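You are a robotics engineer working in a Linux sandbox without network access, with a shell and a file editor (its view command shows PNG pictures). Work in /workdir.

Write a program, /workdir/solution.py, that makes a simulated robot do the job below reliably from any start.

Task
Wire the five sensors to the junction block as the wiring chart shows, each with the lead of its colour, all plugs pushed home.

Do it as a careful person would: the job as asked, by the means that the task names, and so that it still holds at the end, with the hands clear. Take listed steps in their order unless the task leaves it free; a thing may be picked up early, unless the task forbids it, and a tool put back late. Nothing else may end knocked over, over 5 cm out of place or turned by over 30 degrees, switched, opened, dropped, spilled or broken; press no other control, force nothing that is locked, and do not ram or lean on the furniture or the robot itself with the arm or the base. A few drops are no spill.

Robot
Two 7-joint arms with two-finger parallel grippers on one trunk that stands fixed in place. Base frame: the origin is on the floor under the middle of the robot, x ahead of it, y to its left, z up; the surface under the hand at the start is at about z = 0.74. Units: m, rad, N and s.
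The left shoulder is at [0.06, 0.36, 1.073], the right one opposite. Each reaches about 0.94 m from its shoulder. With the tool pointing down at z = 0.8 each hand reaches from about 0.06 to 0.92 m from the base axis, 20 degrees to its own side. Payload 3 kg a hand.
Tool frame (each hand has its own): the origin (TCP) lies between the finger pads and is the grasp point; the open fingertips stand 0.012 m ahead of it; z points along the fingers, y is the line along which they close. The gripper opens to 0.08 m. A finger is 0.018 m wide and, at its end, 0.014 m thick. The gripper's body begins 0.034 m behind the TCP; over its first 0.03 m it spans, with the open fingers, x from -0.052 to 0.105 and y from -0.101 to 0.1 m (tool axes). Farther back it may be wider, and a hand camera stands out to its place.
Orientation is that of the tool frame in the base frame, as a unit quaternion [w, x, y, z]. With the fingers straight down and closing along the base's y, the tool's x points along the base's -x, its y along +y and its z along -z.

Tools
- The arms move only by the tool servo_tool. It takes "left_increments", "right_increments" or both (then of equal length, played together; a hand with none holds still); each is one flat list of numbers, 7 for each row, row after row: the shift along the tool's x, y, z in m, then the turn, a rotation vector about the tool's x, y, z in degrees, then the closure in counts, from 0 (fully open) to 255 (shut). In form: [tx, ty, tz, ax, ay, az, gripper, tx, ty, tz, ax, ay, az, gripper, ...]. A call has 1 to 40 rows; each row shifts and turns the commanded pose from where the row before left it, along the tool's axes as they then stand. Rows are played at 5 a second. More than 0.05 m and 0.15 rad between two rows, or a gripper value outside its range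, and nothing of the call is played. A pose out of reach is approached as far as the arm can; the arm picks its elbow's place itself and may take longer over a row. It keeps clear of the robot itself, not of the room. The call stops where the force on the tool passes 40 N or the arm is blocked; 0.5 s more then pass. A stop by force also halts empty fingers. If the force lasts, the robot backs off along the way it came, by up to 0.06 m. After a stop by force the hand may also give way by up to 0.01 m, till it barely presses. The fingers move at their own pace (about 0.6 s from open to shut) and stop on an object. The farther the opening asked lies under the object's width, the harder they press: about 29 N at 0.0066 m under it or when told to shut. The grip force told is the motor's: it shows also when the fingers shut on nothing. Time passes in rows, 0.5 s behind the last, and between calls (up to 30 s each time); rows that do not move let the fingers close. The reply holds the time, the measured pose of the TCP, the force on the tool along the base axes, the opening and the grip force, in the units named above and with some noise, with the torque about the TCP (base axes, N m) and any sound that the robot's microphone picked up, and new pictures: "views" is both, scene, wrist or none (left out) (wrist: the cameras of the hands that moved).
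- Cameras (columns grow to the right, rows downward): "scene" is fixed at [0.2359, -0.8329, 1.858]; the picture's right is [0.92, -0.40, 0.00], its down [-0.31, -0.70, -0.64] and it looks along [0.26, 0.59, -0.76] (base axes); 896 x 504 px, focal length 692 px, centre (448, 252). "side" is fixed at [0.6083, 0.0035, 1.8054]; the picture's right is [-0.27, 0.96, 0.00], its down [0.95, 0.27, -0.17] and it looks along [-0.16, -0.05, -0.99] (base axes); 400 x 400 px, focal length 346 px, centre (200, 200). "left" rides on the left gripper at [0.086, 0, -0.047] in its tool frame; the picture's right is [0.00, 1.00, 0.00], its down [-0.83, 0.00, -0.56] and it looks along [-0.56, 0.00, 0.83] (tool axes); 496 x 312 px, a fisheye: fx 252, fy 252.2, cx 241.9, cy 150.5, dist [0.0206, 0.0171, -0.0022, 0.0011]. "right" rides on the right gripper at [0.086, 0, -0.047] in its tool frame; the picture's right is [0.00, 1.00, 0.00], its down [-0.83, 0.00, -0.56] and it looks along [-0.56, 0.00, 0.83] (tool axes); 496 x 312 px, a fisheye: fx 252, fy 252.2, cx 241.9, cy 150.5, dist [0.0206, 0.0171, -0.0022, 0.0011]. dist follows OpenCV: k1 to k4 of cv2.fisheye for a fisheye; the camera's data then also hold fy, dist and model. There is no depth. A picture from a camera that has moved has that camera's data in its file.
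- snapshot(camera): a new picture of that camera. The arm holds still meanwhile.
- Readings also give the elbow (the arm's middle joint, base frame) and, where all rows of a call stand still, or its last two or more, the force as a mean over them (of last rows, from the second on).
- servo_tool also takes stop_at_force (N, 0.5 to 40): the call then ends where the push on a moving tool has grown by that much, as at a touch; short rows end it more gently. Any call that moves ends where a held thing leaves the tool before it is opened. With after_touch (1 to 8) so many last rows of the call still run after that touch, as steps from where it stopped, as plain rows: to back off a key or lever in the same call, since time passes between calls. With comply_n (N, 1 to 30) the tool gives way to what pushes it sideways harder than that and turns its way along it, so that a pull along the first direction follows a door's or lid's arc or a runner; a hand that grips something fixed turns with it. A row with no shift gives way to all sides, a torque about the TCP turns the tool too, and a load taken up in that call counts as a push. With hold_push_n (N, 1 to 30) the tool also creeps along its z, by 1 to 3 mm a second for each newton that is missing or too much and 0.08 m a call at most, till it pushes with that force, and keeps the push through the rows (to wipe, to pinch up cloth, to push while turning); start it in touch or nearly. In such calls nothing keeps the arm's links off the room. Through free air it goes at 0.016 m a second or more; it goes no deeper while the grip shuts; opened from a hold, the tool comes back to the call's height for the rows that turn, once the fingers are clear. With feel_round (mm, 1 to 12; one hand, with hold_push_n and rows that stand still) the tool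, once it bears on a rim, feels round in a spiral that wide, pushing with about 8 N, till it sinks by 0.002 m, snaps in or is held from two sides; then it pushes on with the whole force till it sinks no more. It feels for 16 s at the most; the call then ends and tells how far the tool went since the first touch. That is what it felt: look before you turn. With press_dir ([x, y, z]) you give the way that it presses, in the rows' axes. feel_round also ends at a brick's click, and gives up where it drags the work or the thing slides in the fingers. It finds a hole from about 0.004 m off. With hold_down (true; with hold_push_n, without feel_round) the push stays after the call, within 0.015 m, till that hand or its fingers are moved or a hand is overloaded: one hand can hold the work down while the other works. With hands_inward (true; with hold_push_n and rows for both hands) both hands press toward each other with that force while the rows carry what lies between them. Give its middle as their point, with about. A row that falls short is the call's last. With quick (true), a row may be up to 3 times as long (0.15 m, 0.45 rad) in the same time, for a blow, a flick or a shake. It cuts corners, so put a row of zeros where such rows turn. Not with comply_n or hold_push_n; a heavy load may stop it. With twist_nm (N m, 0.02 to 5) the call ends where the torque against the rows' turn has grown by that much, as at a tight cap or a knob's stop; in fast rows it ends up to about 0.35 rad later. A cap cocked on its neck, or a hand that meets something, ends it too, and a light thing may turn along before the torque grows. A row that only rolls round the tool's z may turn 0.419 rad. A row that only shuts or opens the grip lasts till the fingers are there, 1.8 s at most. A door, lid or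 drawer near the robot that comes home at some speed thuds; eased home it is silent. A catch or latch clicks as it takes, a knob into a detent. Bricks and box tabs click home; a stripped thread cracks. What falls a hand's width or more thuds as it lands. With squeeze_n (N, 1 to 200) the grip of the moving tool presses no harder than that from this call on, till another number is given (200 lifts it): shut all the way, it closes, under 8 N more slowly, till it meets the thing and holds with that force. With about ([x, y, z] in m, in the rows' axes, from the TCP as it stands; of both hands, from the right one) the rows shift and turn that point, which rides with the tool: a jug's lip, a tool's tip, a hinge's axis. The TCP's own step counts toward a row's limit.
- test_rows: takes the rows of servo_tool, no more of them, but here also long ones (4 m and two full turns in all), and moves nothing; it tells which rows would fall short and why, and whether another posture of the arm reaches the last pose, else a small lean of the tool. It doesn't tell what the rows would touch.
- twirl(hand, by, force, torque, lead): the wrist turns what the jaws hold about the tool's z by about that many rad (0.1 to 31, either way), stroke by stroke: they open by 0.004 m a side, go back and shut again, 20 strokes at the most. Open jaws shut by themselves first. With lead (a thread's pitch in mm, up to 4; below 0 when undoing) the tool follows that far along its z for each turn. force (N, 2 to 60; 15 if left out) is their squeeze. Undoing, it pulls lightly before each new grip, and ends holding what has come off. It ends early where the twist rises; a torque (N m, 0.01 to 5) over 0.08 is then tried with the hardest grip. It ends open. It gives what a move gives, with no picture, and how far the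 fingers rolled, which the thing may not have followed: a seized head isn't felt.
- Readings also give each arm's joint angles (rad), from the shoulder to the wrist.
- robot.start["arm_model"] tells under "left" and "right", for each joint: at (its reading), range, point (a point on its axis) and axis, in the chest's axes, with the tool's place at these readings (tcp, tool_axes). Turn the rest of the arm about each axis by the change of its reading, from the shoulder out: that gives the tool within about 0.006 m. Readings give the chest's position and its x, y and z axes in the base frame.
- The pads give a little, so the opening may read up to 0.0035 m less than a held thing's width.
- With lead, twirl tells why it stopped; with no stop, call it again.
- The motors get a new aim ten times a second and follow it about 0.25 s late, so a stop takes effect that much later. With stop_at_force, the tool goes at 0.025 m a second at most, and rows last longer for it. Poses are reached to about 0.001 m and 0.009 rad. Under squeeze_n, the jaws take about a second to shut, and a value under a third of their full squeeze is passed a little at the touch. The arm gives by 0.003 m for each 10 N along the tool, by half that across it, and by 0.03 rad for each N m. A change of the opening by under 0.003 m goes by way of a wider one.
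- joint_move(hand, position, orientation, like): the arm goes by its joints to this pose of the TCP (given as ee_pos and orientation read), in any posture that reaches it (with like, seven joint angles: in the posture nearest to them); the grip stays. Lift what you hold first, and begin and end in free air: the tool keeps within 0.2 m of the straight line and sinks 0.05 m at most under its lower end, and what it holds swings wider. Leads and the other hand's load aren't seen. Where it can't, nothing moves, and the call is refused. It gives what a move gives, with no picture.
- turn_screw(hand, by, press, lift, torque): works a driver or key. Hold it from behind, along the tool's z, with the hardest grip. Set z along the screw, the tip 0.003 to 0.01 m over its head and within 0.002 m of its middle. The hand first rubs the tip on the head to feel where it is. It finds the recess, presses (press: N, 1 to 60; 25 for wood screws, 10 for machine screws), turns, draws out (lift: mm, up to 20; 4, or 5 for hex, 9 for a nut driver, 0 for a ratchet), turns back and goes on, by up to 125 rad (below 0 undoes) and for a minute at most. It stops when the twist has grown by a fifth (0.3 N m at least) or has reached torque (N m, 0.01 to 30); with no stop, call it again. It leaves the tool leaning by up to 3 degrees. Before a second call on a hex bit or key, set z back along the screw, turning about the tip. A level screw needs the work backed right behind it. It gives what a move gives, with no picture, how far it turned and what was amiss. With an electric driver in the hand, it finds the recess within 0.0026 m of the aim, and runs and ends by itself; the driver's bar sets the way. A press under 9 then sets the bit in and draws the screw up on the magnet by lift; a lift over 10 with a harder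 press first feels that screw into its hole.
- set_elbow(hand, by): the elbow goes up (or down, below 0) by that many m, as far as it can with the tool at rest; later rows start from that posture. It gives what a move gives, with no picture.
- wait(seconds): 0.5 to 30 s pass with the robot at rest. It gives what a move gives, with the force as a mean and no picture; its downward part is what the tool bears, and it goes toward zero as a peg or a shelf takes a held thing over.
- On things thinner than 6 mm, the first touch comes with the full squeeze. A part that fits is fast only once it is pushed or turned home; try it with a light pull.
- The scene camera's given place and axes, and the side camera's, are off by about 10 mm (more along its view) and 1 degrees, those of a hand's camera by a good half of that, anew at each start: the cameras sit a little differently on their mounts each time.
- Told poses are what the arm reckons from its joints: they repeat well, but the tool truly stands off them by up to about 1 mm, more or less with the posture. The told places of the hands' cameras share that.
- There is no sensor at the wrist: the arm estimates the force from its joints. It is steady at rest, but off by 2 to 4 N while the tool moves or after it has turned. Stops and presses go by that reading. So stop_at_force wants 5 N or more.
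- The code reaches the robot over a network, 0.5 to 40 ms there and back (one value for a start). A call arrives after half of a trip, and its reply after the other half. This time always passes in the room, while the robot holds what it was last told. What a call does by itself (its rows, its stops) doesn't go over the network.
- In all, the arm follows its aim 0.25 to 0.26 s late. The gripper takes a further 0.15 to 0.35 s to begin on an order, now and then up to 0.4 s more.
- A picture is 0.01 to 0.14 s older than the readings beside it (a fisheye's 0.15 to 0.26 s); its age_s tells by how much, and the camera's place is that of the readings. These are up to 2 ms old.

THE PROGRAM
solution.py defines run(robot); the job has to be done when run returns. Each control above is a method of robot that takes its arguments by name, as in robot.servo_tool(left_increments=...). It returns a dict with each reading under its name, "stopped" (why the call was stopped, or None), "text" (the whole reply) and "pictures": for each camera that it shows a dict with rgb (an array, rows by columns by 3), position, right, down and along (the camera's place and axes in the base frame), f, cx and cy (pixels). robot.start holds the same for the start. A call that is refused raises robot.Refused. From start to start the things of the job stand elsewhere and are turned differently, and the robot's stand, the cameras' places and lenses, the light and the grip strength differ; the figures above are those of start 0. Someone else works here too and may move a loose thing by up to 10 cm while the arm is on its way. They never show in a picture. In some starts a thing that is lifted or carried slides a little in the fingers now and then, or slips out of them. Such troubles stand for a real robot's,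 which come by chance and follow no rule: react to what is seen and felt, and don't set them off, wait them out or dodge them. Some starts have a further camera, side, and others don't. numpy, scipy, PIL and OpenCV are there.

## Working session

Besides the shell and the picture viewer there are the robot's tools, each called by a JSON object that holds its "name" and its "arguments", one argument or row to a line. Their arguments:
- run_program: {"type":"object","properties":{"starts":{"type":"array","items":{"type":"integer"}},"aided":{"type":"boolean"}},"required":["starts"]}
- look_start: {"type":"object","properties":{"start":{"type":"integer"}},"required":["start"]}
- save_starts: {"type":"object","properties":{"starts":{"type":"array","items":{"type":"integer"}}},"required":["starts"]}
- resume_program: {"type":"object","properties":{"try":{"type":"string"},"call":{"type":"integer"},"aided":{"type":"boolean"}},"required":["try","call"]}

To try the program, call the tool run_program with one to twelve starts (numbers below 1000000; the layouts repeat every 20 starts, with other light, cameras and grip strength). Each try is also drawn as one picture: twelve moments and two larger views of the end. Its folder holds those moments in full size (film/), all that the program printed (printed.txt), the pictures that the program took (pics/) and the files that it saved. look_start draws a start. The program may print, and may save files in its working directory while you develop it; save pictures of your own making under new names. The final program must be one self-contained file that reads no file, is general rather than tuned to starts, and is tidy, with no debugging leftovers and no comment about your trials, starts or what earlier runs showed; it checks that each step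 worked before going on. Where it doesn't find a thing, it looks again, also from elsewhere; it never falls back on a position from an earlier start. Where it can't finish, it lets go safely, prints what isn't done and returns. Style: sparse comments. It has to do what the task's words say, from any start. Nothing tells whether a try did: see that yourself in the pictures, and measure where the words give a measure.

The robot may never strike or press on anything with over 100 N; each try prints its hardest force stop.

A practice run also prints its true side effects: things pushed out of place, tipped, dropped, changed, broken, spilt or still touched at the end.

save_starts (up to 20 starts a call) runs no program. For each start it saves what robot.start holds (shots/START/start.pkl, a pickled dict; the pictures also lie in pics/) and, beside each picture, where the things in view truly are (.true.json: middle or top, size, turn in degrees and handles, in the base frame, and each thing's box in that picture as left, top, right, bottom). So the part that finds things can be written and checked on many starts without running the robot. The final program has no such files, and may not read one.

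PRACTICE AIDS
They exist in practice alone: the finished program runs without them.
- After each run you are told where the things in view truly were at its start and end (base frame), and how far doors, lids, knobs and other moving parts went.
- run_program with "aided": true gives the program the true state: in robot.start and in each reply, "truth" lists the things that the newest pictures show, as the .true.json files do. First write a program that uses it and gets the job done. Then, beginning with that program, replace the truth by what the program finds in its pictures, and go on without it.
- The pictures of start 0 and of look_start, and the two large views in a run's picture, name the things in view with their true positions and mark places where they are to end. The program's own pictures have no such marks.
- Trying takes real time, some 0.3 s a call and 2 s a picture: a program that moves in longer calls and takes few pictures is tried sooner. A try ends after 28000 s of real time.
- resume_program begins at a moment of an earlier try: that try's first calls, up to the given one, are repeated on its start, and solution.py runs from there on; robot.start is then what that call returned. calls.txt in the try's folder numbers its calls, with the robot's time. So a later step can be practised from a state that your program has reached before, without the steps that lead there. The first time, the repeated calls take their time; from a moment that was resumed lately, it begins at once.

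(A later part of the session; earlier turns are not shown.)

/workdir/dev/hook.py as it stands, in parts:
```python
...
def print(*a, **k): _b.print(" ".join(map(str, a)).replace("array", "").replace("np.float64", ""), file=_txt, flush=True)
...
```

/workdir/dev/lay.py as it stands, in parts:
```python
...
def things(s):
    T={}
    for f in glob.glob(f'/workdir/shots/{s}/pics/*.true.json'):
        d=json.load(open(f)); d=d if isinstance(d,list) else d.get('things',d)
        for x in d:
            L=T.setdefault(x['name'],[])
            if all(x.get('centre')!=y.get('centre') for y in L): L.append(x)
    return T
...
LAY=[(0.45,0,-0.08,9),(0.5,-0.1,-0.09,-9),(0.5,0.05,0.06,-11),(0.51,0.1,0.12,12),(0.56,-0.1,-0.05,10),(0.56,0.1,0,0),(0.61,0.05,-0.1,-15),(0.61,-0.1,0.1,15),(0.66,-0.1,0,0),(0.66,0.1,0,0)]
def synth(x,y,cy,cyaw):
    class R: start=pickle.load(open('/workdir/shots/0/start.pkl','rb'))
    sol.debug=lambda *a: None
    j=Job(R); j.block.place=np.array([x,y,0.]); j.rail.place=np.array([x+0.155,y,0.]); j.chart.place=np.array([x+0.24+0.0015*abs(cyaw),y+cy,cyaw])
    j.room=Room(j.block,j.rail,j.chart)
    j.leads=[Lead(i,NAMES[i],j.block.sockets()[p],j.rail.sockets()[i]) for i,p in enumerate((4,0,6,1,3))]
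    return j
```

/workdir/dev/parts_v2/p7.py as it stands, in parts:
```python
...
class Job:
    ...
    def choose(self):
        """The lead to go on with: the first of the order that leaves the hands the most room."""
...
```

```bash
cd /workdir/dev && cat parts/p2.py; cat o.py lay.py lg.py
```

```text
# ---------------------------------------------------------------- block, rail and chart

class Fixture:
    """A row or grid of upright sockets, each with a white label in front of it."""

    def __init__(self, sockets, height, label_offset, label_half, faces):
        self.layout = np.array(sockets, float)
        self.height = height
        self.label_offset = np.array([label_offset, 0.0])
        self.label_half = np.array(label_half)
        self.faces = faces
        self.place = None
        self.floor = BENCH_Z

    @property
    def ahead(self):
        return toward(self.place[2])

    @property
    def left(self):
        return toward(self.place[2] + 90)

    def at(self, flat):
        flat = np.asarray(flat, float)
        origin = np.r_[self.place[:2], self.floor + self.height]
        return origin + flat[..., :1] * self.ahead + flat[..., 1:] * self.left

    def sockets(self):
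        return self.at(self.layout)

    def labels(self):
        return self.at(self.layout + self.label_offset)

    def stencil(self, flat):
        """1 on the labels, -1 on the dark faces round them."""
        shade = np.zeros(flat.shape[:-1], np.float32)
        for middle, half in self.faces:
            shade[(np.abs(flat - middle) < half).all(-1)] = -1
        for middle in self.layout:
            shade[length(flat - middle) < 0.008] = 0
            shade[(np.abs(flat - middle - self.label_offset) < self.label_half[::-1]).all(-1)] = 1
        return shade

    def find(self, view, near, slack):
        """Look for the place (x, y, heading) in a view from above; returns the labels' contrast there."""
        step, size = 0.002, 70
        reach = slack + size * step
        middle = np.r_[near[:2], self.floor + self.height]
        picture = view.patch(view.grey * view.clear, middle, [0, 1, 0], [1, 0, 0], (reach, reach), step)
        shade = np.log(np.maximum(picture, 0.3 * np.median(view.grey)))
        spots = cv2.morphologyEx(shade, cv2.MORPH_TOPHAT, np.ones((13, 13)))
        cells = grid(*[np.arange(-size, size + 1) * step] * 2).reshape(2 * size + 1, -1, 2)
        best = (None, -1.0)
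        for heading in near[2] + np.arange(-30, 31, 2.0):
            stencil = self.stencil(cells @ spin(UP, np.radians(heading))[:2, :2])
            weights = (stencil > 0) / np.sum(stencil > 0) - (stencil < 0) / np.sum(stencil < 0)
            match = cv2.matchTemplate(spots, weights.astype(np.float32), cv2.TM_CCORR)
            _, value, _, (column, row) = cv2.minMaxLoc(match)
            if value > best[1]:
                best = (np.r_[middle[:2] + (np.array([row, column]) + size) * step - reach, heading], value)
        self.place = best[0]
        return best[1]

    def spot_labels(self, view, reach):
        """(index, pixel) of each label whose whole rim shows near where it is expected."""
        step, rim = 0.00025, 5
        w, h = np.round(self.label_half / step).astype(int)
        u, v = np.meshgrid(np.arange(-w - rim, w + rim + 1), np.arange(-h - rim, h + rim + 1))
        sides = []
        for inward, along in ((w - u, abs(v) < h), (w + u, abs(v) < h), (h - v, abs(u) < w), (h + v, abs(u) < w)):
            edge = np.sign(inward) * (abs(inward) <= rim) * along
            sides.append((edge / np.sum(edge > 0)).astype(np.float32))
        half = np.array([w + rim, h + rim]) * step + reach
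        found = []
        for index, middle in enumerate(self.labels()):
            frame = (-self.left, -self.ahead)
            shade = np.log(view.patch(view.grey, middle, *frame, half, step) + 0.3 * np.median(view.grey))
            edges = np.array([cv2.matchTemplate(shade, side, cv2.TM_CCORR) for side in sides])
            match = edges.mean(0) + np.sort(edges, 0)[1]
            row, column = np.unravel_index(np.argmax(match), match.shape)
            seen = middle + (column * step - reach) * frame[0] + (row * step - reach) * frame[1]
            inside = 0 < min(row, column) and max(row, column) < len(match) - 1
            whole = view.patch(view.clear, seen, *frame, self.label_half + 0.002, 0.002).min() > 0.9
            if inside and whole and edges[:, row, column].min() > 0.08 and match[row, column] > 0.35:
                found.append((index, view.project(seen)))
        return found


def junction_block():
    ports = [(x, y) for x in (0.025, -0.025) for y in (0.072, 0.024, -0.024, -0.072)]
    return Fixture(ports, 0.032, -0.0165, (0.0112, 0.0067), [((-0.0035, 0), (0.0465, 0.102))])


def sensor_rail():
    sensors = [(0.0, y) for y in (0.12, 0.06, 0.0, -0.06, -0.12)]
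    return Fixture(sensors, 0.058, -0.015, (0.0102, 0.0057), [((-0.005, y), (0.0165, 0.014)) for _, y in sensors])


def calibrate(views, fixtures, mounts):
    """Fit the fixtures' places and the hands' mounts to the labels. Returns the error in pixels."""
    hands = sorted(mounts)
    doubt = np.tile(np.repeat([0.005, 0.012, 0.0007], 3), 2)

    def misses(x):
        for hand, mount in zip(hands, x[:18].reshape(2, 9)):
            mounts[hand][:] = mount
        for fixture, place in zip(fixtures, x[19:25].reshape(2, 3)):
            fixture.place, fixture.floor = place.copy(), x[18]
        for view in views:
            view.remount(mounts[view.hand])
        slack = x[25:].reshape(-1, 3)
        return np.concatenate([(views[v].project(fixture.labels()[index] + slack[v]) - pixels).ravel()
                               for v, fixture, index, pixels in sightings])

    def residuals(x):
        miss = misses(x) / 0.3
        miss = np.sign(miss) * np.sqrt(2 * (np.hypot(1, miss) - 1))
        return np.r_[miss, x[:18] / doubt, (x[18] - BENCH_Z) / 0.002, x[25:] / 0.0003]

    x = np.r_[np.concatenate([mounts[hand] for hand in hands]), fixtures[0].floor,
              np.concatenate([f.place for f in fixtures]), np.zeros(3 * len(views))]
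    for reach in (0.016, 0.004, 0.002):
        sightings = []
        for (v, view), fixture in itertools.product(enumerate(views), fixtures):
            found = fixture.spot_labels(view, reach)
            if len(found) > 1:
                sightings.append((v, fixture, [f[0] for f in found], np.array([f[1] for f in found])))
        if any(sum(views[v].hand == hand and f is fixture for v, f, _, _ in sightings) < 2
               for hand in hands for fixture in fixtures):
            return np.inf
        x = least_squares(residuals, x, x_scale='jac', max_nfev=40).x
        error = np.median(np.abs(misses(x)))
    return error


class Chart:
    """The sloping card: five rows of a sensor's tag, a coloured line and a port's tag."""
    SIZE = (0.42, 0.30)
    SLOPE = 60.0
    ROWS = 0.214 - 0.0455 * np.arange(5)
    COLUMNS = (-0.147, 0.147)

    def __init__(self):
        self.place = None

    def at(self, flat, place=None):
        place = (self.place if place is None else place)[..., None, :]
        foot = np.concatenate([place[..., :2], np.full_like(place[..., :1], BENCH_Z + 0.004)], -1)
        flat = np.atleast_2d(flat)
        return foot + flat[:, :1] * toward(place[..., 2] - 90) + flat[:, 1:] * toward(place[..., 2], -self.SLOPE)

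    def find(self, view, near):
        """Fit the card's place; returns the contrast of its tags."""
        def contrast(margin, blur):
            shade = np.log(cv2.GaussianBlur(view.grey, (0, 0), blur) + 20)
            image = np.dstack([shade * view.clear, view.clear])
            tags = grid(self.COLUMNS, self.ROWS)
            outer = np.sign(tags[:, :1]) * [1, 0]
            edges = [(tags + 0.038 * outer, outer * margin), (tags - 0.038 * outer + [0, 0.011], -outer * margin)]
            edges += [(tags + [u, 0.02 * v], np.tile([0, v * 0.002], (10, 1)))
                      for u in (-0.032, 0.032) for v in (-1, 1)] * (margin < 0.005)
            rim, out = (np.concatenate(part) for part in zip(*edges))

            def score(places):
                a, b = (view.sample(image, self.at(flat, places)) for flat in (rim + out, rim - out))
                return (np.minimum(a[..., 0] - b[..., 0], 0.6) * (a[..., 1] * b[..., 1] > 0.99)).mean(-1)
            return score

        places = near + grid(np.arange(-0.12, 0.2, 0.01), np.arange(-0.3, 0.3, 0.006), np.arange(-36, 37, 3))
        rough, fine = contrast(0.007, 1.5), contrast(0.002, 0.6)
        values = np.concatenate([rough(part) for part in np.array_split(places, 20)])
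        fits = [climb(fine, places[i], (0.004, 0.004, 1.5), 4) for i in np.argsort(-values)[:40]]
        self.place, value = max(fits, key=lambda fit: fit[1])
        return value

    def tags(self, view, column):
        across, down = toward(self.place[2] - 90), -toward(self.place[2], -self.SLOPE)
        return [-view.patch(view.grey, middle, across, down, (0.034, 0.0185), 0.0005)
                for middle in self.at(grid([self.COLUMNS[column]], self.ROWS))]

    def readable(self, view):
        spots = grid(self.COLUMNS, self.ROWS)[:, None] + grid((-0.028, 0, 0.028), (-0.016, 0.016))
        return view.sample(view.clear, self.at(spots.reshape(-1, 2))).min() > 0.9

    def inks(self, view):
        """The colour of each row's line, as a share of the paper's."""
        def median(us, v):
            return np.median(view.sample(view.rgb, self.at(grid(us, [v]))), 0)
        ends = (-0.102, -0.098, -0.094, 0.094, 0.098, 0.102)
        return np.array([median(ends, v - 0.008) / median(ends, v + 0.013) for v in self.ROWS])


def lettering(patch):
    """Dark print on a light patch, brought to one size and contrast."""
    low, high = np.percentile(patch, (4, 85))
    ink = np.clip((high - patch) / (high - low + 1e-6), 0, 1).astype(np.float32)
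    m = cv2.moments(np.maximum(ink - 0.3, 0) + 1e-6)
    x, y = m['m10'] / m['m00'], m['m01'] / m['m00']
    sx, sy = np.sqrt(m['mu20'] / m['m00']) / 16, np.sqrt(m['mu02'] / m['m00']) / 10
    warp = np.array([[sx, 0, x - 36 * sx], [0, sy, y - 23 * sy]])
    return cv2.GaussianBlur(cv2.warpAffine(ink, warp, (72, 46), flags=cv2.WARP_INVERSE_MAP | cv2.INTER_LINEAR),
                            (0, 0), 1.2)


def match_tags(tags, fixture, views):
    """For each tag of the chart, the socket whose label reads the same; and the poorest likeness."""
    labels = []
    for middle in fixture.labels():
        frame = (middle, -fixture.left, -fixture.ahead, fixture.label_half - 0.0009, 0.00015)
        whole = [v for v in views if v.patch(v.clear, *frame).min() > 0.9]
        whole.sort(key=lambda v: length(v.position - middle) ** 2 / (v.position - middle)[2])
        labels.append([lettering(v.patch(v.grey, *frame)) for v in whole[:3]])
    likeness = np.zeros((len(tags), len(labels)))
    for (i, tag), (j, prints) in itertools.product(enumerate(tags), enumerate(labels)):
        digit = lettering(tag)[3:-3, 38:-3]
        likeness[i, j] = max((cv2.matchTemplate(p[:, 33:], digit, cv2.TM_CCOEFF_NORMED).max() for p in prints),
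                             default=0)
    rows, sockets = linear_sum_assignment(-likeness)
    return sockets, likeness[rows, sockets].min()


import sys,re,glob
def show(path,lo=0,hi=9999,full=False):
  out=[];n=0
  for l in open(path):
    l=re.sub(r' +',' ',l.strip()).replace('[ ','[').replace('([','[').replace('])',']').replace('. ',' ').replace('.]',']').replace('., ',' ').replace(', ',' ').replace("'",'').replace('False','F').replace('True','T').replace(' None','').replace(' ]',']').replace('np.','').replace('-0 ','0 ')
    m=re.match(r'\[?(\d+) t=\d+\]? (.*)',l)
    if m: n,l=int(m[1]),m[2]
    if not lo<=n<=hi or (not full and l.startswith(('order','closed','pushed','hover','sightings'))): continue
    v=[float(x) for x in re.findall(r'-?\d[\d.]*(?:e-?\d+)?',l)]
    if l.startswith('audit'): l='audit '+' '.join(a for a in l[6:].split(' | ') if (float(a.split()[1])<0.5 or abs(float(a.split()[2]))>1.5))
    if l.startswith('survey'): l='survey %.2f %.2f %.2f %.2f at %.2f %.2f'%tuple(v[:6])
    if l.startswith('== plugs'):
        l=re.sub(r' dip (-?\d+)[^)]*',r' \1',l[9:]).replace('[F F] ',''); out.append(f'\n{n} == {l}'); continue
    if l.startswith('grasps'): l=l[7:].split('|')[0].replace('cost ','').replace('along ','a').replace('gap ','g').replace('ang ','').replace('right','R').replace('left','L').strip()
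    if l.startswith('recheck'):
        if abs(v[0])+abs(v[1])<0.003 and v[3]>0.75: continue
        l='re %.0f %.0f %.0f %.2f'%(v[0]*1000,v[1]*1000,v[2],v[3])
    if l.startswith('held'):
        l='held %.2f a%.0f u%.0f t%.0f'%tuple(v[:4])+(' ERR%.0f'%max(map(abs,v[4:7])) if len(v)>7 and max(map(abs,v[4:7]))>1.5 else '')
    if l.startswith('dangling'): l=re.sub(r'off \[[^\]]*\] ','',l).replace('sw ','s').replace('tilt ','')
    if l.startswith('catch ') and not full:
        if v[-1]<1: continue
    if l.startswith('SETBACK'): l='@%d'%n+(' '+l if full else '')
    if l.startswith('releasing') and not full: l='swap'+(' F%.0f'%max(map(abs,v)) if max(map(abs,v))>6 else '')
    l=re.sub(r'hand SHORT: row[^:]*:','SHORT',l).replace('(1 is at the shoulder)','').replace('; the commanded pose is now the measured one','').replace('heard: ','').replace('insertion left','ins L').replace('insertion right','ins R').replace('dangling','dang').replace('catching','c')
    for a,b in ((r'the lead has slipped','SLIP'),(r'lead .. to .. has moved','MOVED'),(r'lead .. to .. is out.*','OUT'),(r'the hand got no hold of lead.*','NOHOLD'),(r'the hand has missed.*','MISS'),(r'a plug of .* lies badly.*','BADHOLD'),(r'no plug of .* hangs.*','NOHANG'),(r'a plug .* did not go in','NOTIN'),(r'a move ended early.*','EARLY'),(r'stopped in row \d+ \((\w).*changed by as much.*',r'TOUCH\1'),(r'stopped in row \d+ \((\w).*passed its limit at (\d+).*',r'FORCE\1\2')): l=re.sub(a,b,l)
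    out.append(('\n%d '%n if l.startswith(('audit',)) else ' ; ')+l)
  print(path.split('/')[-2],''.join(out))
if __name__=='__main__':
  for p in sorted(glob.glob(f'/workdir/runs/{sys.argv[1]}/out.txt')): show(p,*map(int,sys.argv[2:]))
from lg import *
import json
def things(s):
    T={}
    for f in glob.glob(f'/workdir/shots/{s}/pics/*.true.json'):
        d=json.load(open(f)); d=d if isinstance(d,list) else d.get('things',d)
        for x in d:
            L=T.setdefault(x['name'],[])
            if all(x.get('centre')!=y.get('centre') for y in L): L.append(x)
    return T
if __name__=='__main__':
    T=things(3)
    for k,v in T.items():
        if not k.endswith(('lead','plug')): print(k,{a:b for a,b in v[0].items() if a not in('name','box')})
    j=job_of(load('013_start3')); print(j.block.place,j.rail.place,j.chart.place)
    T=things(1)
    for k,v in T.items():
        if not k.endswith(('lead','plug')): print(k,{a:b for a,b in v[0].items() if a not in('name','box')})
    j=job_of(load('014_start1')); print(j.block.place,j.rail.place,j.chart.place)
LAY=[(0.45,0,-0.08,9),(0.5,-0.1,-0.09,-9),(0.5,0.05,0.06,-11),(0.51,0.1,0.12,12),(0.56,-0.1,-0.05,10),(0.56,0.1,0,0),(0.61,0.05,-0.1,-15),(0.61,-0.1,0.1,15),(0.66,-0.1,0,0),(0.66,0.1,0,0)]
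def synth(x,y,cy,cyaw):
    class R: start=pickle.load(open('/workdir/shots/0/start.pkl','rb'))
    sol.debug=lambda *a: None
    j=Job(R); j.block.place=np.array([x,y,0.]); j.rail.place=np.array([x+0.155,y,0.]); j.chart.place=np.array([x+0.24+0.0015*abs(cyaw),y+cy,cyaw])
    j.room=Room(j.block,j.rail,j.chart)
    j.leads=[Lead(i,NAMES[i],j.block.sockets()[p],j.rail.sockets()[i]) for i,p in enumerate((4,0,6,1,3))]
    return j
import pickle,sys,glob,numpy as np,cv2
sys.path.insert(0,'/workdir/dev')
from mont import mont
import sol
from sol import *
np.set_printoptions(suppress=True, precision=4, linewidth=200)
def load(run):
    out=[]
    with open(f'/workdir/runs/{run}/log.pkl','rb') as f:
        while True:
            try: out.append(pickle.load(f))
            except (EOFError,pickle.UnpicklingError): return out
def views_of(log,mounts=None):
    vs=[]
    for e in log:
        if e['kind']=='call' and e['name']=='snapshot' and e['kw']['camera'] in('left','right'):
            h=e['kw']['camera']; v=View(e['out']['pictures'][h],h,np.array(e['last'][h+'_ee_pos']),e['last'][h+'_finger_gap'],mounts[h] if mounts else np.zeros(9))
            v.truth=e['out'].get('truth'); v.last=e['last']; v.n=e['n']; vs.append(v)
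    return vs
def bgr(v): return np.ascontiguousarray(v.rgb[:,:,::-1].astype(np.uint8))
def crop(v,p,half=28,k=5,layer=None,draw=True):
    c=v.project(p.centre); M=np.array([[k,0,half*k-k*c[0]],[0,k,half*k-k*c[1]]])
    src=bgr(v) if layer is None else cv2.cvtColor(np.clip(v.layers[layer][...,0]*200,0,255).astype(np.uint8),cv2.COLOR_GRAY2BGR)
    im=cv2.warpAffine(src,M,(int(2*half*k),)*2,flags=cv2.INTER_CUBIC)
    if draw:
        s=unit(p.centre-v.position); a=unit(np.cross(p.axis,s)); n=np.cross(p.axis,a); F=np.stack([p.axis,a,n,-n*np.sign(p.axis@s)])
        for o,col in ((sol.PAINTED,(255,0,255)),(sol.METAL,(255,255,0))):
            for q in v.project(p.centre+o[:,:4]@F): cv2.circle(im,tuple(np.round(M@np.r_[q,1]).astype(int)),1,col,-1)
    return im
NAMES=['yellow','orange','green','purple','black']
def job_of(log):
    class R: start=log[0]['start']
    sol.debug=lambda *a: None
    j=Job(R); c=[x for x in log if x['kind']=='cal'][0]
    for a in j.arms.values(): a.mount[:]=c['mounts'][a.hand]
    j.block.place,j.rail.place,j.chart.place,j.inks=c['block'],c['rail'],c['chart'],c['inks']; j.block.floor=j.rail.floor=c['floor']
    j.room=Room(j.block,j.rail,j.chart); j.mounts=c['mounts']
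    j.leads=[Lead(i,NAMES[i],j.block.sockets()[p],j.rail.sockets()[i]) for i,p in enumerate((4,0,6,1,3))]
    return j
def scans_of(log,j):
    vs=[v for v in views_of(log,j.mounts) if v.last[v.hand+'_finger_gap']>0.07 and v.n>39]
    out=[];i=0
    while i+2<len(vs):
        a=vs[i:i+3]
        if len({v.hand for v in a})==1 and a[2].n-a[0].n==4: out.append([paint(v,j.inks) for v in a]); i+=3
        else: i+=1
    return out
def truths(views,colour):
    T=[x['centre'] for v in views for x in (v.truth or []) if x['name']==NAMES[colour]+' plug']
    U=[]
    for t in T:
        if all(length(np.subtract(t,u))>0.004 for u in U): U.append(t)
    return np.reshape(U,(-1,3))
```

```bash
cd /workdir/dev && python3 o.py '017_*' | cut -c1-900; cat dg.py show.py t5.py; ls ../runs
```

```text
017_start0  ; survey 0.09 0.56 0.96 0.99 at 0.51 -0.05
46 == purple (0.69 [-82 -141 6] 0) (0.68 [-42 -166 6] 0) ; L ready 2.0 a-7 g30 [57 0 44] ; dang 0.33 s48 6@75 ; right SHORT the arm would meet the other arm; short by 0.004 m and 0.052 rad) ; right SHORT the arm would meet the other arm; short by 0.01 m and 0.0 rad) ; EARLY ; @68 ; dang 0.73 s0 4@55 ; c [-10 1 -8] ; held 0.55 a-9 u9 t47 ; ins R [245 -43] 0.0 ; snap ; held 0.57 a-7 u12 t44 ; ins L [200 -46] 0.4 ; snap
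116 == black (0.73 [-66 176 6] 0) (0.71 [-121 196 6] 0) ; L CABLE 0.04 7.2 a1 g18 [250 0 25] ; dang 0.75 s15 1@312 ; c [-6 0 -49] ; dang 0.91 s0 5@114 ; c [-8 0 -8] ; swap F7 ; dang 0.74 s1 31@200 ; c [-11 3 -9] ; held 0.55 a-8 u8 t46 ; ins R [245 -44] 0.0 ; snap ; held 0.60 a-10 u9 t48 ; ins L [185 -42] 0.1 ; snap
199 == green (0.67 [256 174 7] -1) (0.66 [213 193 6] 0) ; L CABLE 0.05 6.5 a1 g18 [246 0 0] ; dang 0.66 s15 4@171 ; c [-8 -7 -53] ; dang 0.75 s1 5@147 ; c [-8 -3 -6] ; swap ; dang 0.52 s25 19@171 ; c [-12 15 -56] ; stopped in row 3 (left hand): the held thing left the tool ; dang 0.77 s0 14@180 ; c [-10 2 -7] ; held 0.54 a-8 u9 t44 ; ins L [70 -46] 2.4 ; snap ; held 0.50 a-6 u8 t45 ; ins R [145 -45] 0.8 ; snap
294 == orange (0.68 [-85 80 6] 0) (0.66 [-130 109 6] 0) ; L ready 3.0 a-7 g30 [258 15 44] ; stopped in row 11 (left hand): the held thing left the tool ; SLIP ; @302
309 == orange (0.69 [-89 77 6] 0) (0.68 [-132 92 6] 0) ; L ready 2.9 a-7 g30 [259 0 44] ; dang 0.73 s2 4@195 ; c [-9 -1 -8] ; held 0.61 a-2 u16 t24 ; ins L [115 -66] 10.7 ; stopped in row 5 (left hand): the held thing left the tool ; again [0.6 -0.4 -5.4] [-7 3 23] ; SLIP ; @343 ; dang 0.72 s0 21@224 ; c [-8 6 -6] ; held 0.51 a-8 u8 t49 ; ins L [105 -41] 0.1 ; snap ; held 0.57 a-8 u9 t42 ; ins R [155 -48] 0.5 ; snap
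395 == yellow (0.65 [77 -231 6] 0) (0.64 [102 -237 7] 0) ; R CABLE 0.04 6.0 a1 g18 [75 0 0] ; right SHORT joint 1 3 7 at its end ; short by 0.011 m and 0.017 rad) ; dang 0.67 s11 3@9 ; c [-13 -1 -45] ; dang 0.73 s0 4@4 ; c [-10 -2 -4] ; swap ; dang 0.60 s14 11@133 ; c [-11 -15 -51] ; dang 0.72 s2 19@171 ; c [-10 -6 -5] ; held 0.52 a-4 u10 t43 ; ins L [110 -47] 0.0 ; snap ; held 0.56 a-7 u11 t44 ; ins R [160 -46] 0.4 ; snap
505 audit  ; END 10 505 t=970
017_start16  ; survey 0.08 0.55 0.92 0.98 at 0.46 0.00
47 == purple (0.65 [-31 -210 6] 0) (0.65 [-74 -232 6] 0) ; R ready 0.0 a-7 g30 [117 0 44] ; dang 0.52 s26 4@267 ; c [-21 2 -63] ; dang 0.69 s0 3@258 ; c [-10 -2 -7] ; held 0.41 a-9 u7 t44 ; ins R [250 -46] 0.0 ; snap ; held 0.45 a-8 u9 t43 ; ins L [205 -47] 0.9 ; snap
115 == black (0.59 [43 184 6] 0) (0.58 [11 172 6] 0) ; L CABLE 0.06 10.1 a0 g18 [283 -20 25] ; dang 0.80 s7 4@179 ; c [-9 -2 -51] ; dang 0.87 s1 4@168 ; c [-10 0 -6] ; swap ; dang 0.55 s42 17@187 ; c [-12 -1 -67] ; dang 0.75 s0 15@192 ; c [-12 3 -8] ; held 0.60 a-7 u9 t43 ; ins R [245 -47] 0.0 ; snap ; held 0.57 a-10 u11 t43 ; ins L [195 -47] 0.2 ; snap
210 == green (0.61 [192 233 6] 0) (0.59 [144 239 6] 0) ; L ready 1.2 a-11 g30 [262 0 44] ; dang 0.67 s12 4@121 ; c [-30 1 -52] ; dang 0.71 s0 3@114 ; c [-11 0 -8] ; held 0.48 a-10 u9 t42 ; ins L [125 -48] 4.6 ; snap ; held 0.47 a-9 u10 t44 ; ins R [155 -46] 0.5 ; snap
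278 == orange (0.62 [-74 97 7] 0) (0.60 [-98 103 7] 0) ; L CABLE 0.05 6.4 a0 g18 [234 0 0] ; dang -0.06 s20 14@96 ; right SHORT the arm would meet the other arm; short by 0.007 m and 0.07 rad) ; right SHORT the arm would meet the other arm; short by 0.009 m and 0.0 rad) ; EARLY ; @298 ; dang -0.04 s20 11@329 ; right SHORT the arm would meet the other arm; short by 0.004 m and 0.052 rad) ; right SHORT the arm would meet the other arm; short by 0.007 m and 0.0 rad) ; EARLY ; @311 ; dang -0.07 s29 26@229 ; right SHORT the arm would meet the other arm; short by 0.003 m and 0.035 rad) ; right SHORT the arm would meet the other arm; short by 0.007 m and 0.0 rad) ; EARLY ; @324 ; dang -0.10 s32 14@312 ; right SHORT the arm would meet the other arm; short by 0.004 m and 0.035 rad) ; right SHORT the arm would meet the other arm; short by 0.007 m and 0.0 rad) ; EARLY ; @337 ; dang -0.14 s37 12@279
434 == orange [F F] ; L CABLE 0.08 5.0 a0 g18 [178 0 0] ; dang 0.59 s7 5@80 ; c [-51 -59 -60] [-12 -1 -50] ; dang 0.66 s0 4@32 ; c [-48 -60 -20] [-8 -1 -10] ; swap F8 ; dang 0.42 s11 51@82 ; left SHORT the arm would meet the other arm; short by 0.004 m and 0.052 rad) ; left SHORT the arm would meet the other arm; short by 0.01 m and 0.0 rad) ; EARLY ; @481 ; dang 0.64 s0 8@217 ; c [-9 0 -8] ; held 0.48 a-9 u8 t43 ; ins L [120 -47] 4.5 ; snap ; held 0.25 a-16 u7 t60 ERR9 ; ins R [150 -30] 0.7 ; BADHOLD ; @514 ; ins L [120 -46] 4.5 ; pop ; swap ; dang 0.71 s0 20@300 ; c [-8 1 -8] ; held 0.46 a-8 u8 t42 ; ins L [120 -48] 4.5 ; snap ; held 0.46 a-9 u9 t46 ; ins R [155 -44] 0.5 ; snap
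574 == yellow (0.62 [69 -212 6] 0) (0.61 [24 -227 6] 0) ; R ready 0.0 a-7 g30 [108 0 44] ; dang 0.32 s38 7@158 ; left SHORT the arm would meet the other arm; short by 0.006 m and 0.07 rad) ; left SHORT the arm would meet the other arm; short by 0.01 m and 0.0 rad) ; EARLY ; @595 ; dang 0.67 s0 5@274 ; c [-11 1 -7] ; held 0.47 a-9 u9 t46 ; ins L [115 -44] 0.0 ; snap ; held 0.49 a-7 u10 t41 ; ins R [165 -49] 0.2 ; snap
655 audit  ; END 10 655 t=1221
017_start5  ; survey 0.11 0.53 0.94 0.95 at 0.66 -0.10
45 == purple (0.69 [-22 -242 6] 0) (0.68 [-68 -255 6] 0) ; R ready 1.2 a-11 g30 [104 0 44] ; dang 0.45 s40 3@144 ; c [-22 -2 -78] ; dang 0.76 s1 3@232 ; c [-9 3 -8] ; left SHORT the arm is stretched; short by 0.005 m and 0.017 rad) ; EARLY ; @77 ; left SHORT the arm is stretched; short by 0.004 m and 0.017 rad) ; EARLY ; @79 ; left SHORT the arm is stretched; short by 0.004 m and 0.017 rad) ; EARLY ; @81 ; left SHORT the arm is stretched; short by 0.004 m and 0.017 rad) ; EARLY ; @83 ; left SHORT the arm is stretched; short by 0.004 m and 0.017 rad) ; EARLY ; @85 ; left SHORT the arm is stretched; short by 0.004 m and 0.017 rad) ; EARLY ; @87 ; left SHORT the arm is stretched; short by 0.004 m and 0.017 rad) ; EARLY ; @89 ; left SHORT the arm is stretched; short by 0.004 m and 0.017 rad) ; EARLY ; @91 ; left SHORT the arm is stretched; short by 0.004 m and 0.017 rad) ; EARLY ; @93 ; left
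111 == orange (0.64 [-49 170 6] 0) (0.64 [-93 152 6] 0) ; R ready 2.0 a-7 g30 [293 0 44] ; dang 0.49 s30 6@138 ; c [-23 7 -60] ; dang 0.76 s1 6@186 ; c [-10 2 -9] ; held 0.51 a-7 u10 t44 ; ins R [245 -46] 0.0 ; snap ; held 0.55 a-8 u11 t43 ; ins L [195 -47] 0.3 ; snap
180 == black (0.66 [40 130 6] 0) ; L CABLE 0.10 9.5 a0 g18 [271 0 0] ; dang 0.62 s17 11@155 ; c [-9 -11 -50] ; dang 0.82 s3 9@138 ; c [-9 -5 -6] ; swap ; dang 0.79 s0 5@240 ; c [-7 2 -8] ; left SHORT the arm is stretched; short by 0.007 m and 0.035 rad) ; EARLY ; @226 ; left SHORT the arm is stretched; short by 0.005 m and 0.017 rad) ; EARLY ; @228 ; left SHORT the arm is stretched; short by 0.005 m and 0.017 rad) ; EARLY ; @230 ; left SHORT the arm is stretched; short by 0.006 m and 0.017 rad) ; EARLY ; @232 ; left SHORT the arm is stretched; short by 0.005 m and 0.017 rad) ; EARLY ; @234 ; left SHORT the arm is stretched; short by 0.006 m and 0.017 rad) ; EARLY ; @236 ; left SHORT the arm is stretched; short by 0.005 m and 0.017 rad) ; EARLY ; @238 ; left SHORT the arm is stretched; short by 0.005 m and 0.017 rad) ; EARLY ; @240 ; left SHORT the arm is stretched; short by 0.005 m and 0
262 == yellow (0.61 [61 -207 6] 0) (0.61 [107 -214 6] 0) ; R ready 0.0 a-7 g30 [89 0 44] ; dang 0.64 s22 5@168 ; c [-1 0 -54] ; dang 0.72 s1 4@173 ; c [-11 2 -8] ; held 0.55 a-7 u11 t40 ; ins L [115 -50] 0.0 ; snap ; held 0.49 a-6 u12 t44 ; ins R [155 -46] 0.5 ; snap
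331 == green (0.65 [148 230 7] 0) (0.64 [116 210 7] 0) ; L PLUG 16.5 a-3 g21 [296 0 20] ; dang 0.65 s18 4@78 ; c [-16 -3 -51] ; dang 0.76 s1 3@84 ; c [-10 -3 -9] ; swap ; dang 0.60 s31 22@197 ; c [-15 10 -44] ; dang 0.76 s1 21@193 ; c [-10 2 -9] ; held 0.49 a-8 u11 t47 ; ins R [245 -43] 0.0 ; snap ; held 0.51 a-9 u9 t47 ; ins L [185 -43] 0.1 ; snap
438 audit p0- 0.14 3.0 p1- 0.16 6.0 b0- 0.11 8.5 b1- 0.15 9.5 ; END 6 438 t=906
017_start9  ; survey 0.10 0.51 0.89 0.98 at 0.51 0.05
46 == purple (0.68 [-145 -141 7] 1) (0.66 [-98 -146 7] 0) ; R PLUG 4.0 a-3 g30 [444 0 0] ; dang 0.71 s1 5@177 ; c [-8 1 -8] ; swap ; dang 0.69 s1 13@153 ; c [-11 -2 -7] ; held 0.47 a-9 u8 t43 ; ins L [115 -47] 4.5 ; snap ; held 0.46 a-9 u9 t45 ERR2 ; ins R [165 -45] 0.2 ; snap
118 == black (0.69 [-8 161 6] 0) (0.69 [39 150 6] 0) ; L ready 0.0 a-7 g30 [257 0 44] ; dang 0.75 s6 5@167 ; c [-9 -4 -50] ; dang 0.81 s0 7@224 ; catch r [295 -48 -6] 1.2 ; c [-10 0 -9] ; held 0.56 a-10 u10 t43 ; ins R [250 -47] 0.0 ; snap ; held 0.52 a-5 u13 t34 ; ins L [200 -56] 30.8 ; BADHOLD ; @171 ; ins R [250 -46] 0.0 ; pop ; swap ; dang 0.79 s0 30@238 ; c [-6 6 -6] ; held 0.46 a-8 u8 t40 ; ins R [250 -50] 0.0 ; snap ; held 0.47 a-9 u5 t51 ; ins L [200 -39] 0.4 ; snap
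232 == green (0.64 [137 203 6] 0) (0.64 [89 205 6] 0) ; L ready 1.6 a-11 g30 [267 0 44] ; dang 0.57 s21 5@122 ; c [-23 -14 -61] ; dang 0.70 s1 4@111 ; c [-11 -3 -6] ; held 0.49 a-11 u9 t42 ; ins L [115 -48] 3.5 ; snap ; held 0.48 a-8 u10 t41 ; ins R [160 -49] 0.4 ; snap
300 == orange (0.68 [-66 182 6] 0) (0.68 [-113 193 6] 0) ; L ready 0.0 a-7 g30 [257 0 44] ; dang 0.57 s12 4@252 ; c [-24 0 -59] ; dang 0.71 s0 4@91 ; c [-10 0 -6] ; held 0.52 a-8 u9 t44 ; ins L [115 -46] 0.0 ; snap ; held 0.51 a-7 u10 t47 ; ins R [155 -43] 0.5 ; snap
369 == yellow (0.64 [71 -195 6] 0) (0.62 [98 -205 6] 0) ; R CABLE 0.04 5.7 a0 g18 [68 0 0] ; dang 0.57 s17 5@48 ; c [-20 -5 -51] ; dang 0.70 s4 5@307 ; c [-9 1 -8] ; swap F10 ; dang 0.69 s0 21@206 ; c [-10 -4 -5] ; held 0.54 a-9 u8 t47 ; ins L [115 -43] 0.0 ; snap ; held 0.49 a-8 u10 t41 ; ins R [170 -49] 0.2 ; snap
461 audit b0+ 0.56 2.5 b1+ 0.46 -1.0 ; END 10 461 t=890
from lg import *
run=sys.argv[1]; log=load(run); j=job_of(log); V=views_of(log,j.mounts); ims=[];lab=[]
for e in log:
    if e['kind']=='dangling':
        vs=[v for v in V if v.n<=e['n']][-4:]
        T=[min((np.array(x['centre']) for x in (v.truth or []) if x['name']==NAMES[e['colour']]+' plug'),key=lambda c:c[2],default=np.zeros(3)) for v in vs]
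        tl=[[x.get('tilt') for x in (v.truth or []) if x['name']==NAMES[e['colour']]+' plug' and x['centre'][2]<1.2] for v in vs]
        if len(sys.argv)==2: print(e['n'],NAMES[e['colour']][0],'%.2f'%e['score'],*[((t-e['near'])*1000).round().astype(int) for t in T],tl)
        if str(e['n']) in sys.argv[2:]:
            for v in vs:
                im=bgr(v); c=v.project(e['centre']); cv2.circle(im,tuple(c.round().astype(int)),9,(255,0,255),1)
                ims.append(np.ascontiguousarray(im[::-1,::-1][:,110:390])); lab.append('%d t=%.1f'%(v.n,v.last['time']))
if ims: cv2.imwrite('../v/a.png',mont(ims,4,1.0,lab))
from lg import *
run=sys.argv[1]; log=load(run); want=[int(a) for a in sys.argv[2:]]
S={e['n']:e for e in log if e['kind']=='call' and e['name']=='snapshot'}
if not want: print([(n,e['kw']['camera'][:2]) for n,e in S.items()]); sys.exit()
ims=[];lab=[]
for w in want:
    n=max(k for k in S if k<=w); e=S[n]; c=e['kw']['camera']; im=np.asarray(e['out']['pictures'][c]['rgb'])[:,:,::-1].astype(np.uint8)
    if c=='scene':
        p=e['out']['pictures'][c]; cal=[x for x in log if x['kind']=='cal'][0]; d=np.r_[cal['block'][:2],0.82]-p['position']
        u,v=[int(p['f']*(d@p[k])/(d@p['along'])+p[o]) for k,o in (('right','cx'),('down','cy'))]
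        im=cv2.resize(cv2.getRectSubPix(np.ascontiguousarray(im),(372,234),(u,v)),(496,312),interpolation=cv2.INTER_CUBIC)
    if c=='side': im=cv2.resize(im,(312,312))
    ims.append(np.ascontiguousarray(im)); lab.append('%d %s t=%.0f'%(n,c,e['last']['time']))
cv2.imwrite('../v/a.png',mont(ims,min(3,len(ims)) if len(ims)!=4 else 2,1.0 if len(ims)>2 else 1.5,lab))
from lg import *
import time
for run in sys.argv[1:]:
  log=load(run); j=job_of(log); V=views_of(log,j.mounts)
  for e in log:
    if e['kind']=='dangling':
        vs=[paint(v,j.inks) for v in V if v.n<=e['n'] and v.n>e['n']-6][-4:]
        X=[min((x for x in (v.truth or []) if x['name']==NAMES[e['colour']]+' plug'),key=lambda x:x['centre'][2],default=dict(centre=[0,0,0],tilt=-1)) for v in vs]
        T=np.array([x['centre'] for x in X]); t0=time.time()
        p,sw=find_dangling(vs,e['colour'],e['near'])
        print(e['n'],NAMES[e['colour']][0],'%.2f'%p.score,((p.centre-T.mean(0))*1000).round(),'swing %.0f/%.0f'%(sw*1000,length(T-T.mean(0)).max()*1000),'tilt %.0f/%.0f at %.0f'%(np.degrees(np.arccos(-p.axis[2])),X[-1]['tilt'],bearing(p.axis)),'%.1fs'%(time.time()-t0))
        for v in vs: v.layers=[]
002_start0
003_start0
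004_start0
005_start0
006_start1
006_start5
007_start11
007_start19
007_start5
007_start7
008_start0
009_start0
010_start0
011_start0
011_start1
012_start1
013_start0
013_start2
013_start3
014_start1
015_start0
016_start0
016_start3
016_start5
017_start0
017_start16
017_start5
017_start9
```

```bash
cd /workdir/dev && python3 o.py 017_start16 270 440 1 | cut -c1-2500; python3 show.py 017_start16 281 292 296 298
```

```text
017_start16  ; order [B2 B1] 5.3 ; order [B2 B1] 5.3
278 == orange (0.62 [-74 97 7] 0) (0.60 [-98 103 7] 0) ; L CABLE 0.05 6.4 a0 g18 [234 0 0] ; closed 3.5 41.2 ; dang -0.06 s20 14@96 ; right SHORT the arm would meet the other arm; short by 0.007 m and 0.07 rad) ; right SHORT the arm would meet the other arm; short by 0.009 m and 0.0 rad) ; EARLY ; @298 SETBACK orange [65 227 582] [57 211 576] hands ([34 84 479] (79.6)) ([83 182 601] (3.5)) ; dang -0.04 s20 11@329 ; right SHORT the arm would meet the other arm; short by 0.004 m and 0.052 rad) ; right SHORT the arm would meet the other arm; short by 0.007 m and 0.0 rad) ; EARLY ; @311 SETBACK orange [65 227 581] [57 210 575] hands ([34 85 479] (79.6)) ([83 182 601] (3.5)) ; dang -0.07 s29 26@229 ; right SHORT the arm would meet the other arm; short by 0.003 m and 0.035 rad) ; right SHORT the arm would meet the other arm; short by 0.007 m and 0.0 rad) ; EARLY ; @324 SETBACK orange [65 227 582] [57 211 575] hands ([34 85 479] (79.6)) ([83 182 601] (3.5)) ; dang -0.10 s32 14@312 ; right SHORT the arm would meet the other arm; short by 0.004 m and 0.035 rad) ; right SHORT the arm would meet the other arm; short by 0.007 m and 0.0 rad) ; EARLY ; @337 SETBACK orange [65 227 581] [57 211 575] hands ([35 85 480] (79.6)) ([83 182 601] (3.5)) ; dang -0.14 s37 12@279 ; right SHORT the arm would meet the other arm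; short by 0.004 m and 0.035 rad) ; right SHORT the arm would meet the other arm; short by 0.009 m and 0.0 rad) ; EARLY ; @350 SETBACK orange [65 227 582] [57 210 575] hands ([35 84 479] (79.6)) ([83 182 601] (3.5)) ; dang -0.06 s20 16@119 ; right SHORT the arm would meet the other arm; short by 0.004 m and 0.035 rad) ; right SHORT the arm would meet the other arm; short by 0.007 m and 0.0 rad) ; EARLY ; @363 SETBACK orange [65 227 581] [57 211 575] hands ([35 85 480] (79.6)) ([83 182 601] (3.5)) ; dang -0.14 s36 15@284 ; dang -0.20 s14 17@159 ; dang 0.07 s1 8@74 ; dang -0.10 s25 13@289 ; dang -0.21 s18 8@337 ; dang 0.07 s6 4@40 ; NOHANG ; @406 SETBACK orange [56 470 7] [33 465 10] hands ([148 -679 309] (79.6)) ([50 419 104] (25.7))
434 == orange [F F] ; L CABLE 0.08 5.0 a0 g18 [178 0 0] ; closed 2.7 41.5
```

View /workdir/v/a.png

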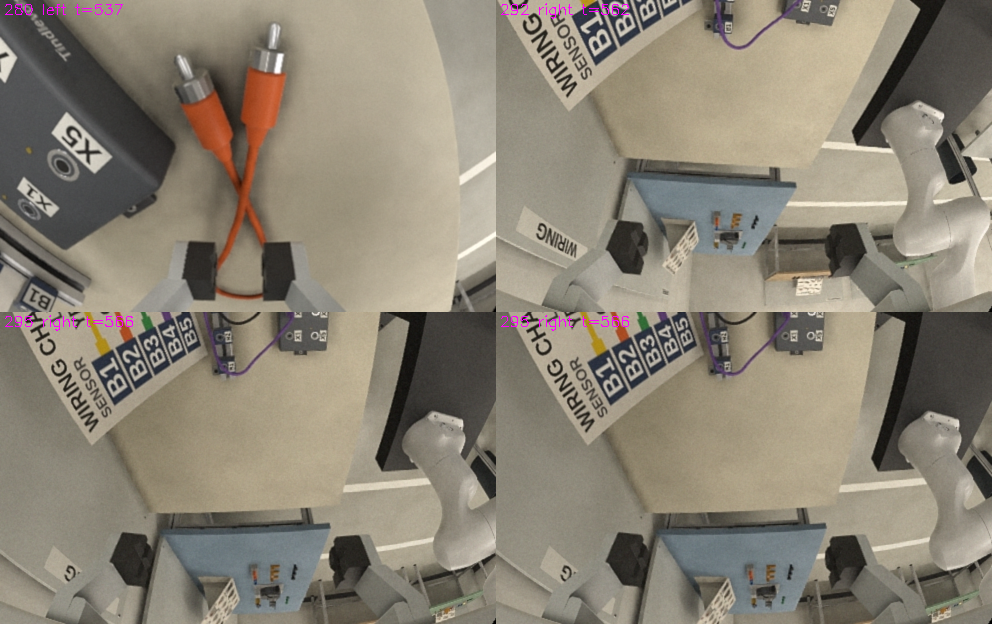

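```bash
cd /workdir/dev && grep -h closed ../runs/01[4-7]*/out.txt | awk '$4<8{printf "%s/%s ", $4,$5}'; echo; grep -h closed ../runs/01[5-7]*/out.txt | awk '$4>8{printf "%s/%s ", $4,$5}'; echo
cat > t.py <<'E'
from lay import *
T=things(5)
for k,v in T.items(): print(k,{a:b for a,b in v[0].items() if a not in('name','box','points','path')} if not k.endswith(('lead','plug')) else '')
for L in LAY:
    j=synth(*L); o=[]
    while l:=j.choose(): o.append(l.name[0]); l.seated=[True,True]
    print(L,''.join(o))
E
python3 t.py | cut -c1-250
```

```text
3.4/28.0 3.1/29.3 3.4/28.9 2.7/45.3 2.7/44.9 3.4/26.8 3.4/26.3 3.4/29.0 3.4/29.2 3.4/29.3 2.7/41.2 3.5/41.2 2.7/41.5 3.8/26.9 3.1/36.7 
12.5/29.1 12.7/29.1 13.0/28.8 12.7/29.2 12.7/29.1 12.6/44.7 12.6/44.8 12.6/45.6 12.6/45.2 12.7/27.3 12.7/27.7 12.9/26.8 12.5/29.0 12.7/29.0 12.7/29.0 12.5/40.5 12.5/40.7 12.5/41.0 12.7/26.6 12.7/26.4 12.7/27.5 12.9/27.0 12.8/36.9 12.8/37.4 12.6/36.9 12.8/37.5 
yellow lead 
yellow plug 
orange lead 
orange plug 
green lead 
green plug 
purple lead 
purple plug 
black lead 
black plug 
(0.45, 0, -0.08, 9) pbgoy
(0.5, -0.1, -0.09, -9) pbgoy
(0.5, 0.05, 0.06, -11) pbgoy
(0.51, 0.1, 0.12, 12) pbgoy
(0.56, -0.1, -0.05, 10) pbgoy
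(0.56, 0.1, 0, 0) pbgoy
(0.61, 0.05, -0.1, -15) pbgoy
(0.61, -0.1, 0.1, 15) pbgoy
(0.66, -0.1, 0, 0) pbgoy
(0.66, 0.1, 0, 0) bpgoy
```

```bash
cd /workdir/dev && python3 show.py 017_start16 510 511 513 514; grep -n -A3 -B6 "held 0.25" ../runs/017_start16/out.txt | cut -c1-200
```

```text
136-490 t=919 catching [-9.  0. -8.]
137-499 t=930 held 0.48 along -9.4 under 8.2 tilt 43.2 [ 0.7 -0.4  0.9] 12.9
138-499 t=930 insertion left [120. -47.] 4.5
139-502 t=939 hover [-0.  -0.3 -0.7] [1] None
140-   [504 t=943] heard: snap
141-504 t=943 pushed [ 0.6 -0.  -1.4] [ 0.9 -1.1  0. ] None
142:514 t=954 held 0.25 along -16.5 under 6.6 tilt 60.1 [-7.2 -0.5  9.3] 12.5
143-514 t=954 insertion right [150. -30.] 0.7
144-a plug of lead B2 to X1 lies badly in the hand
145-514 t=954 SETBACK orange [155.  60.  73.] [ 19.  66. 270.] hands (([ 27.,  59., 280.]), (12.5)) (([ 93., 160., 344.]), (25.7))
```

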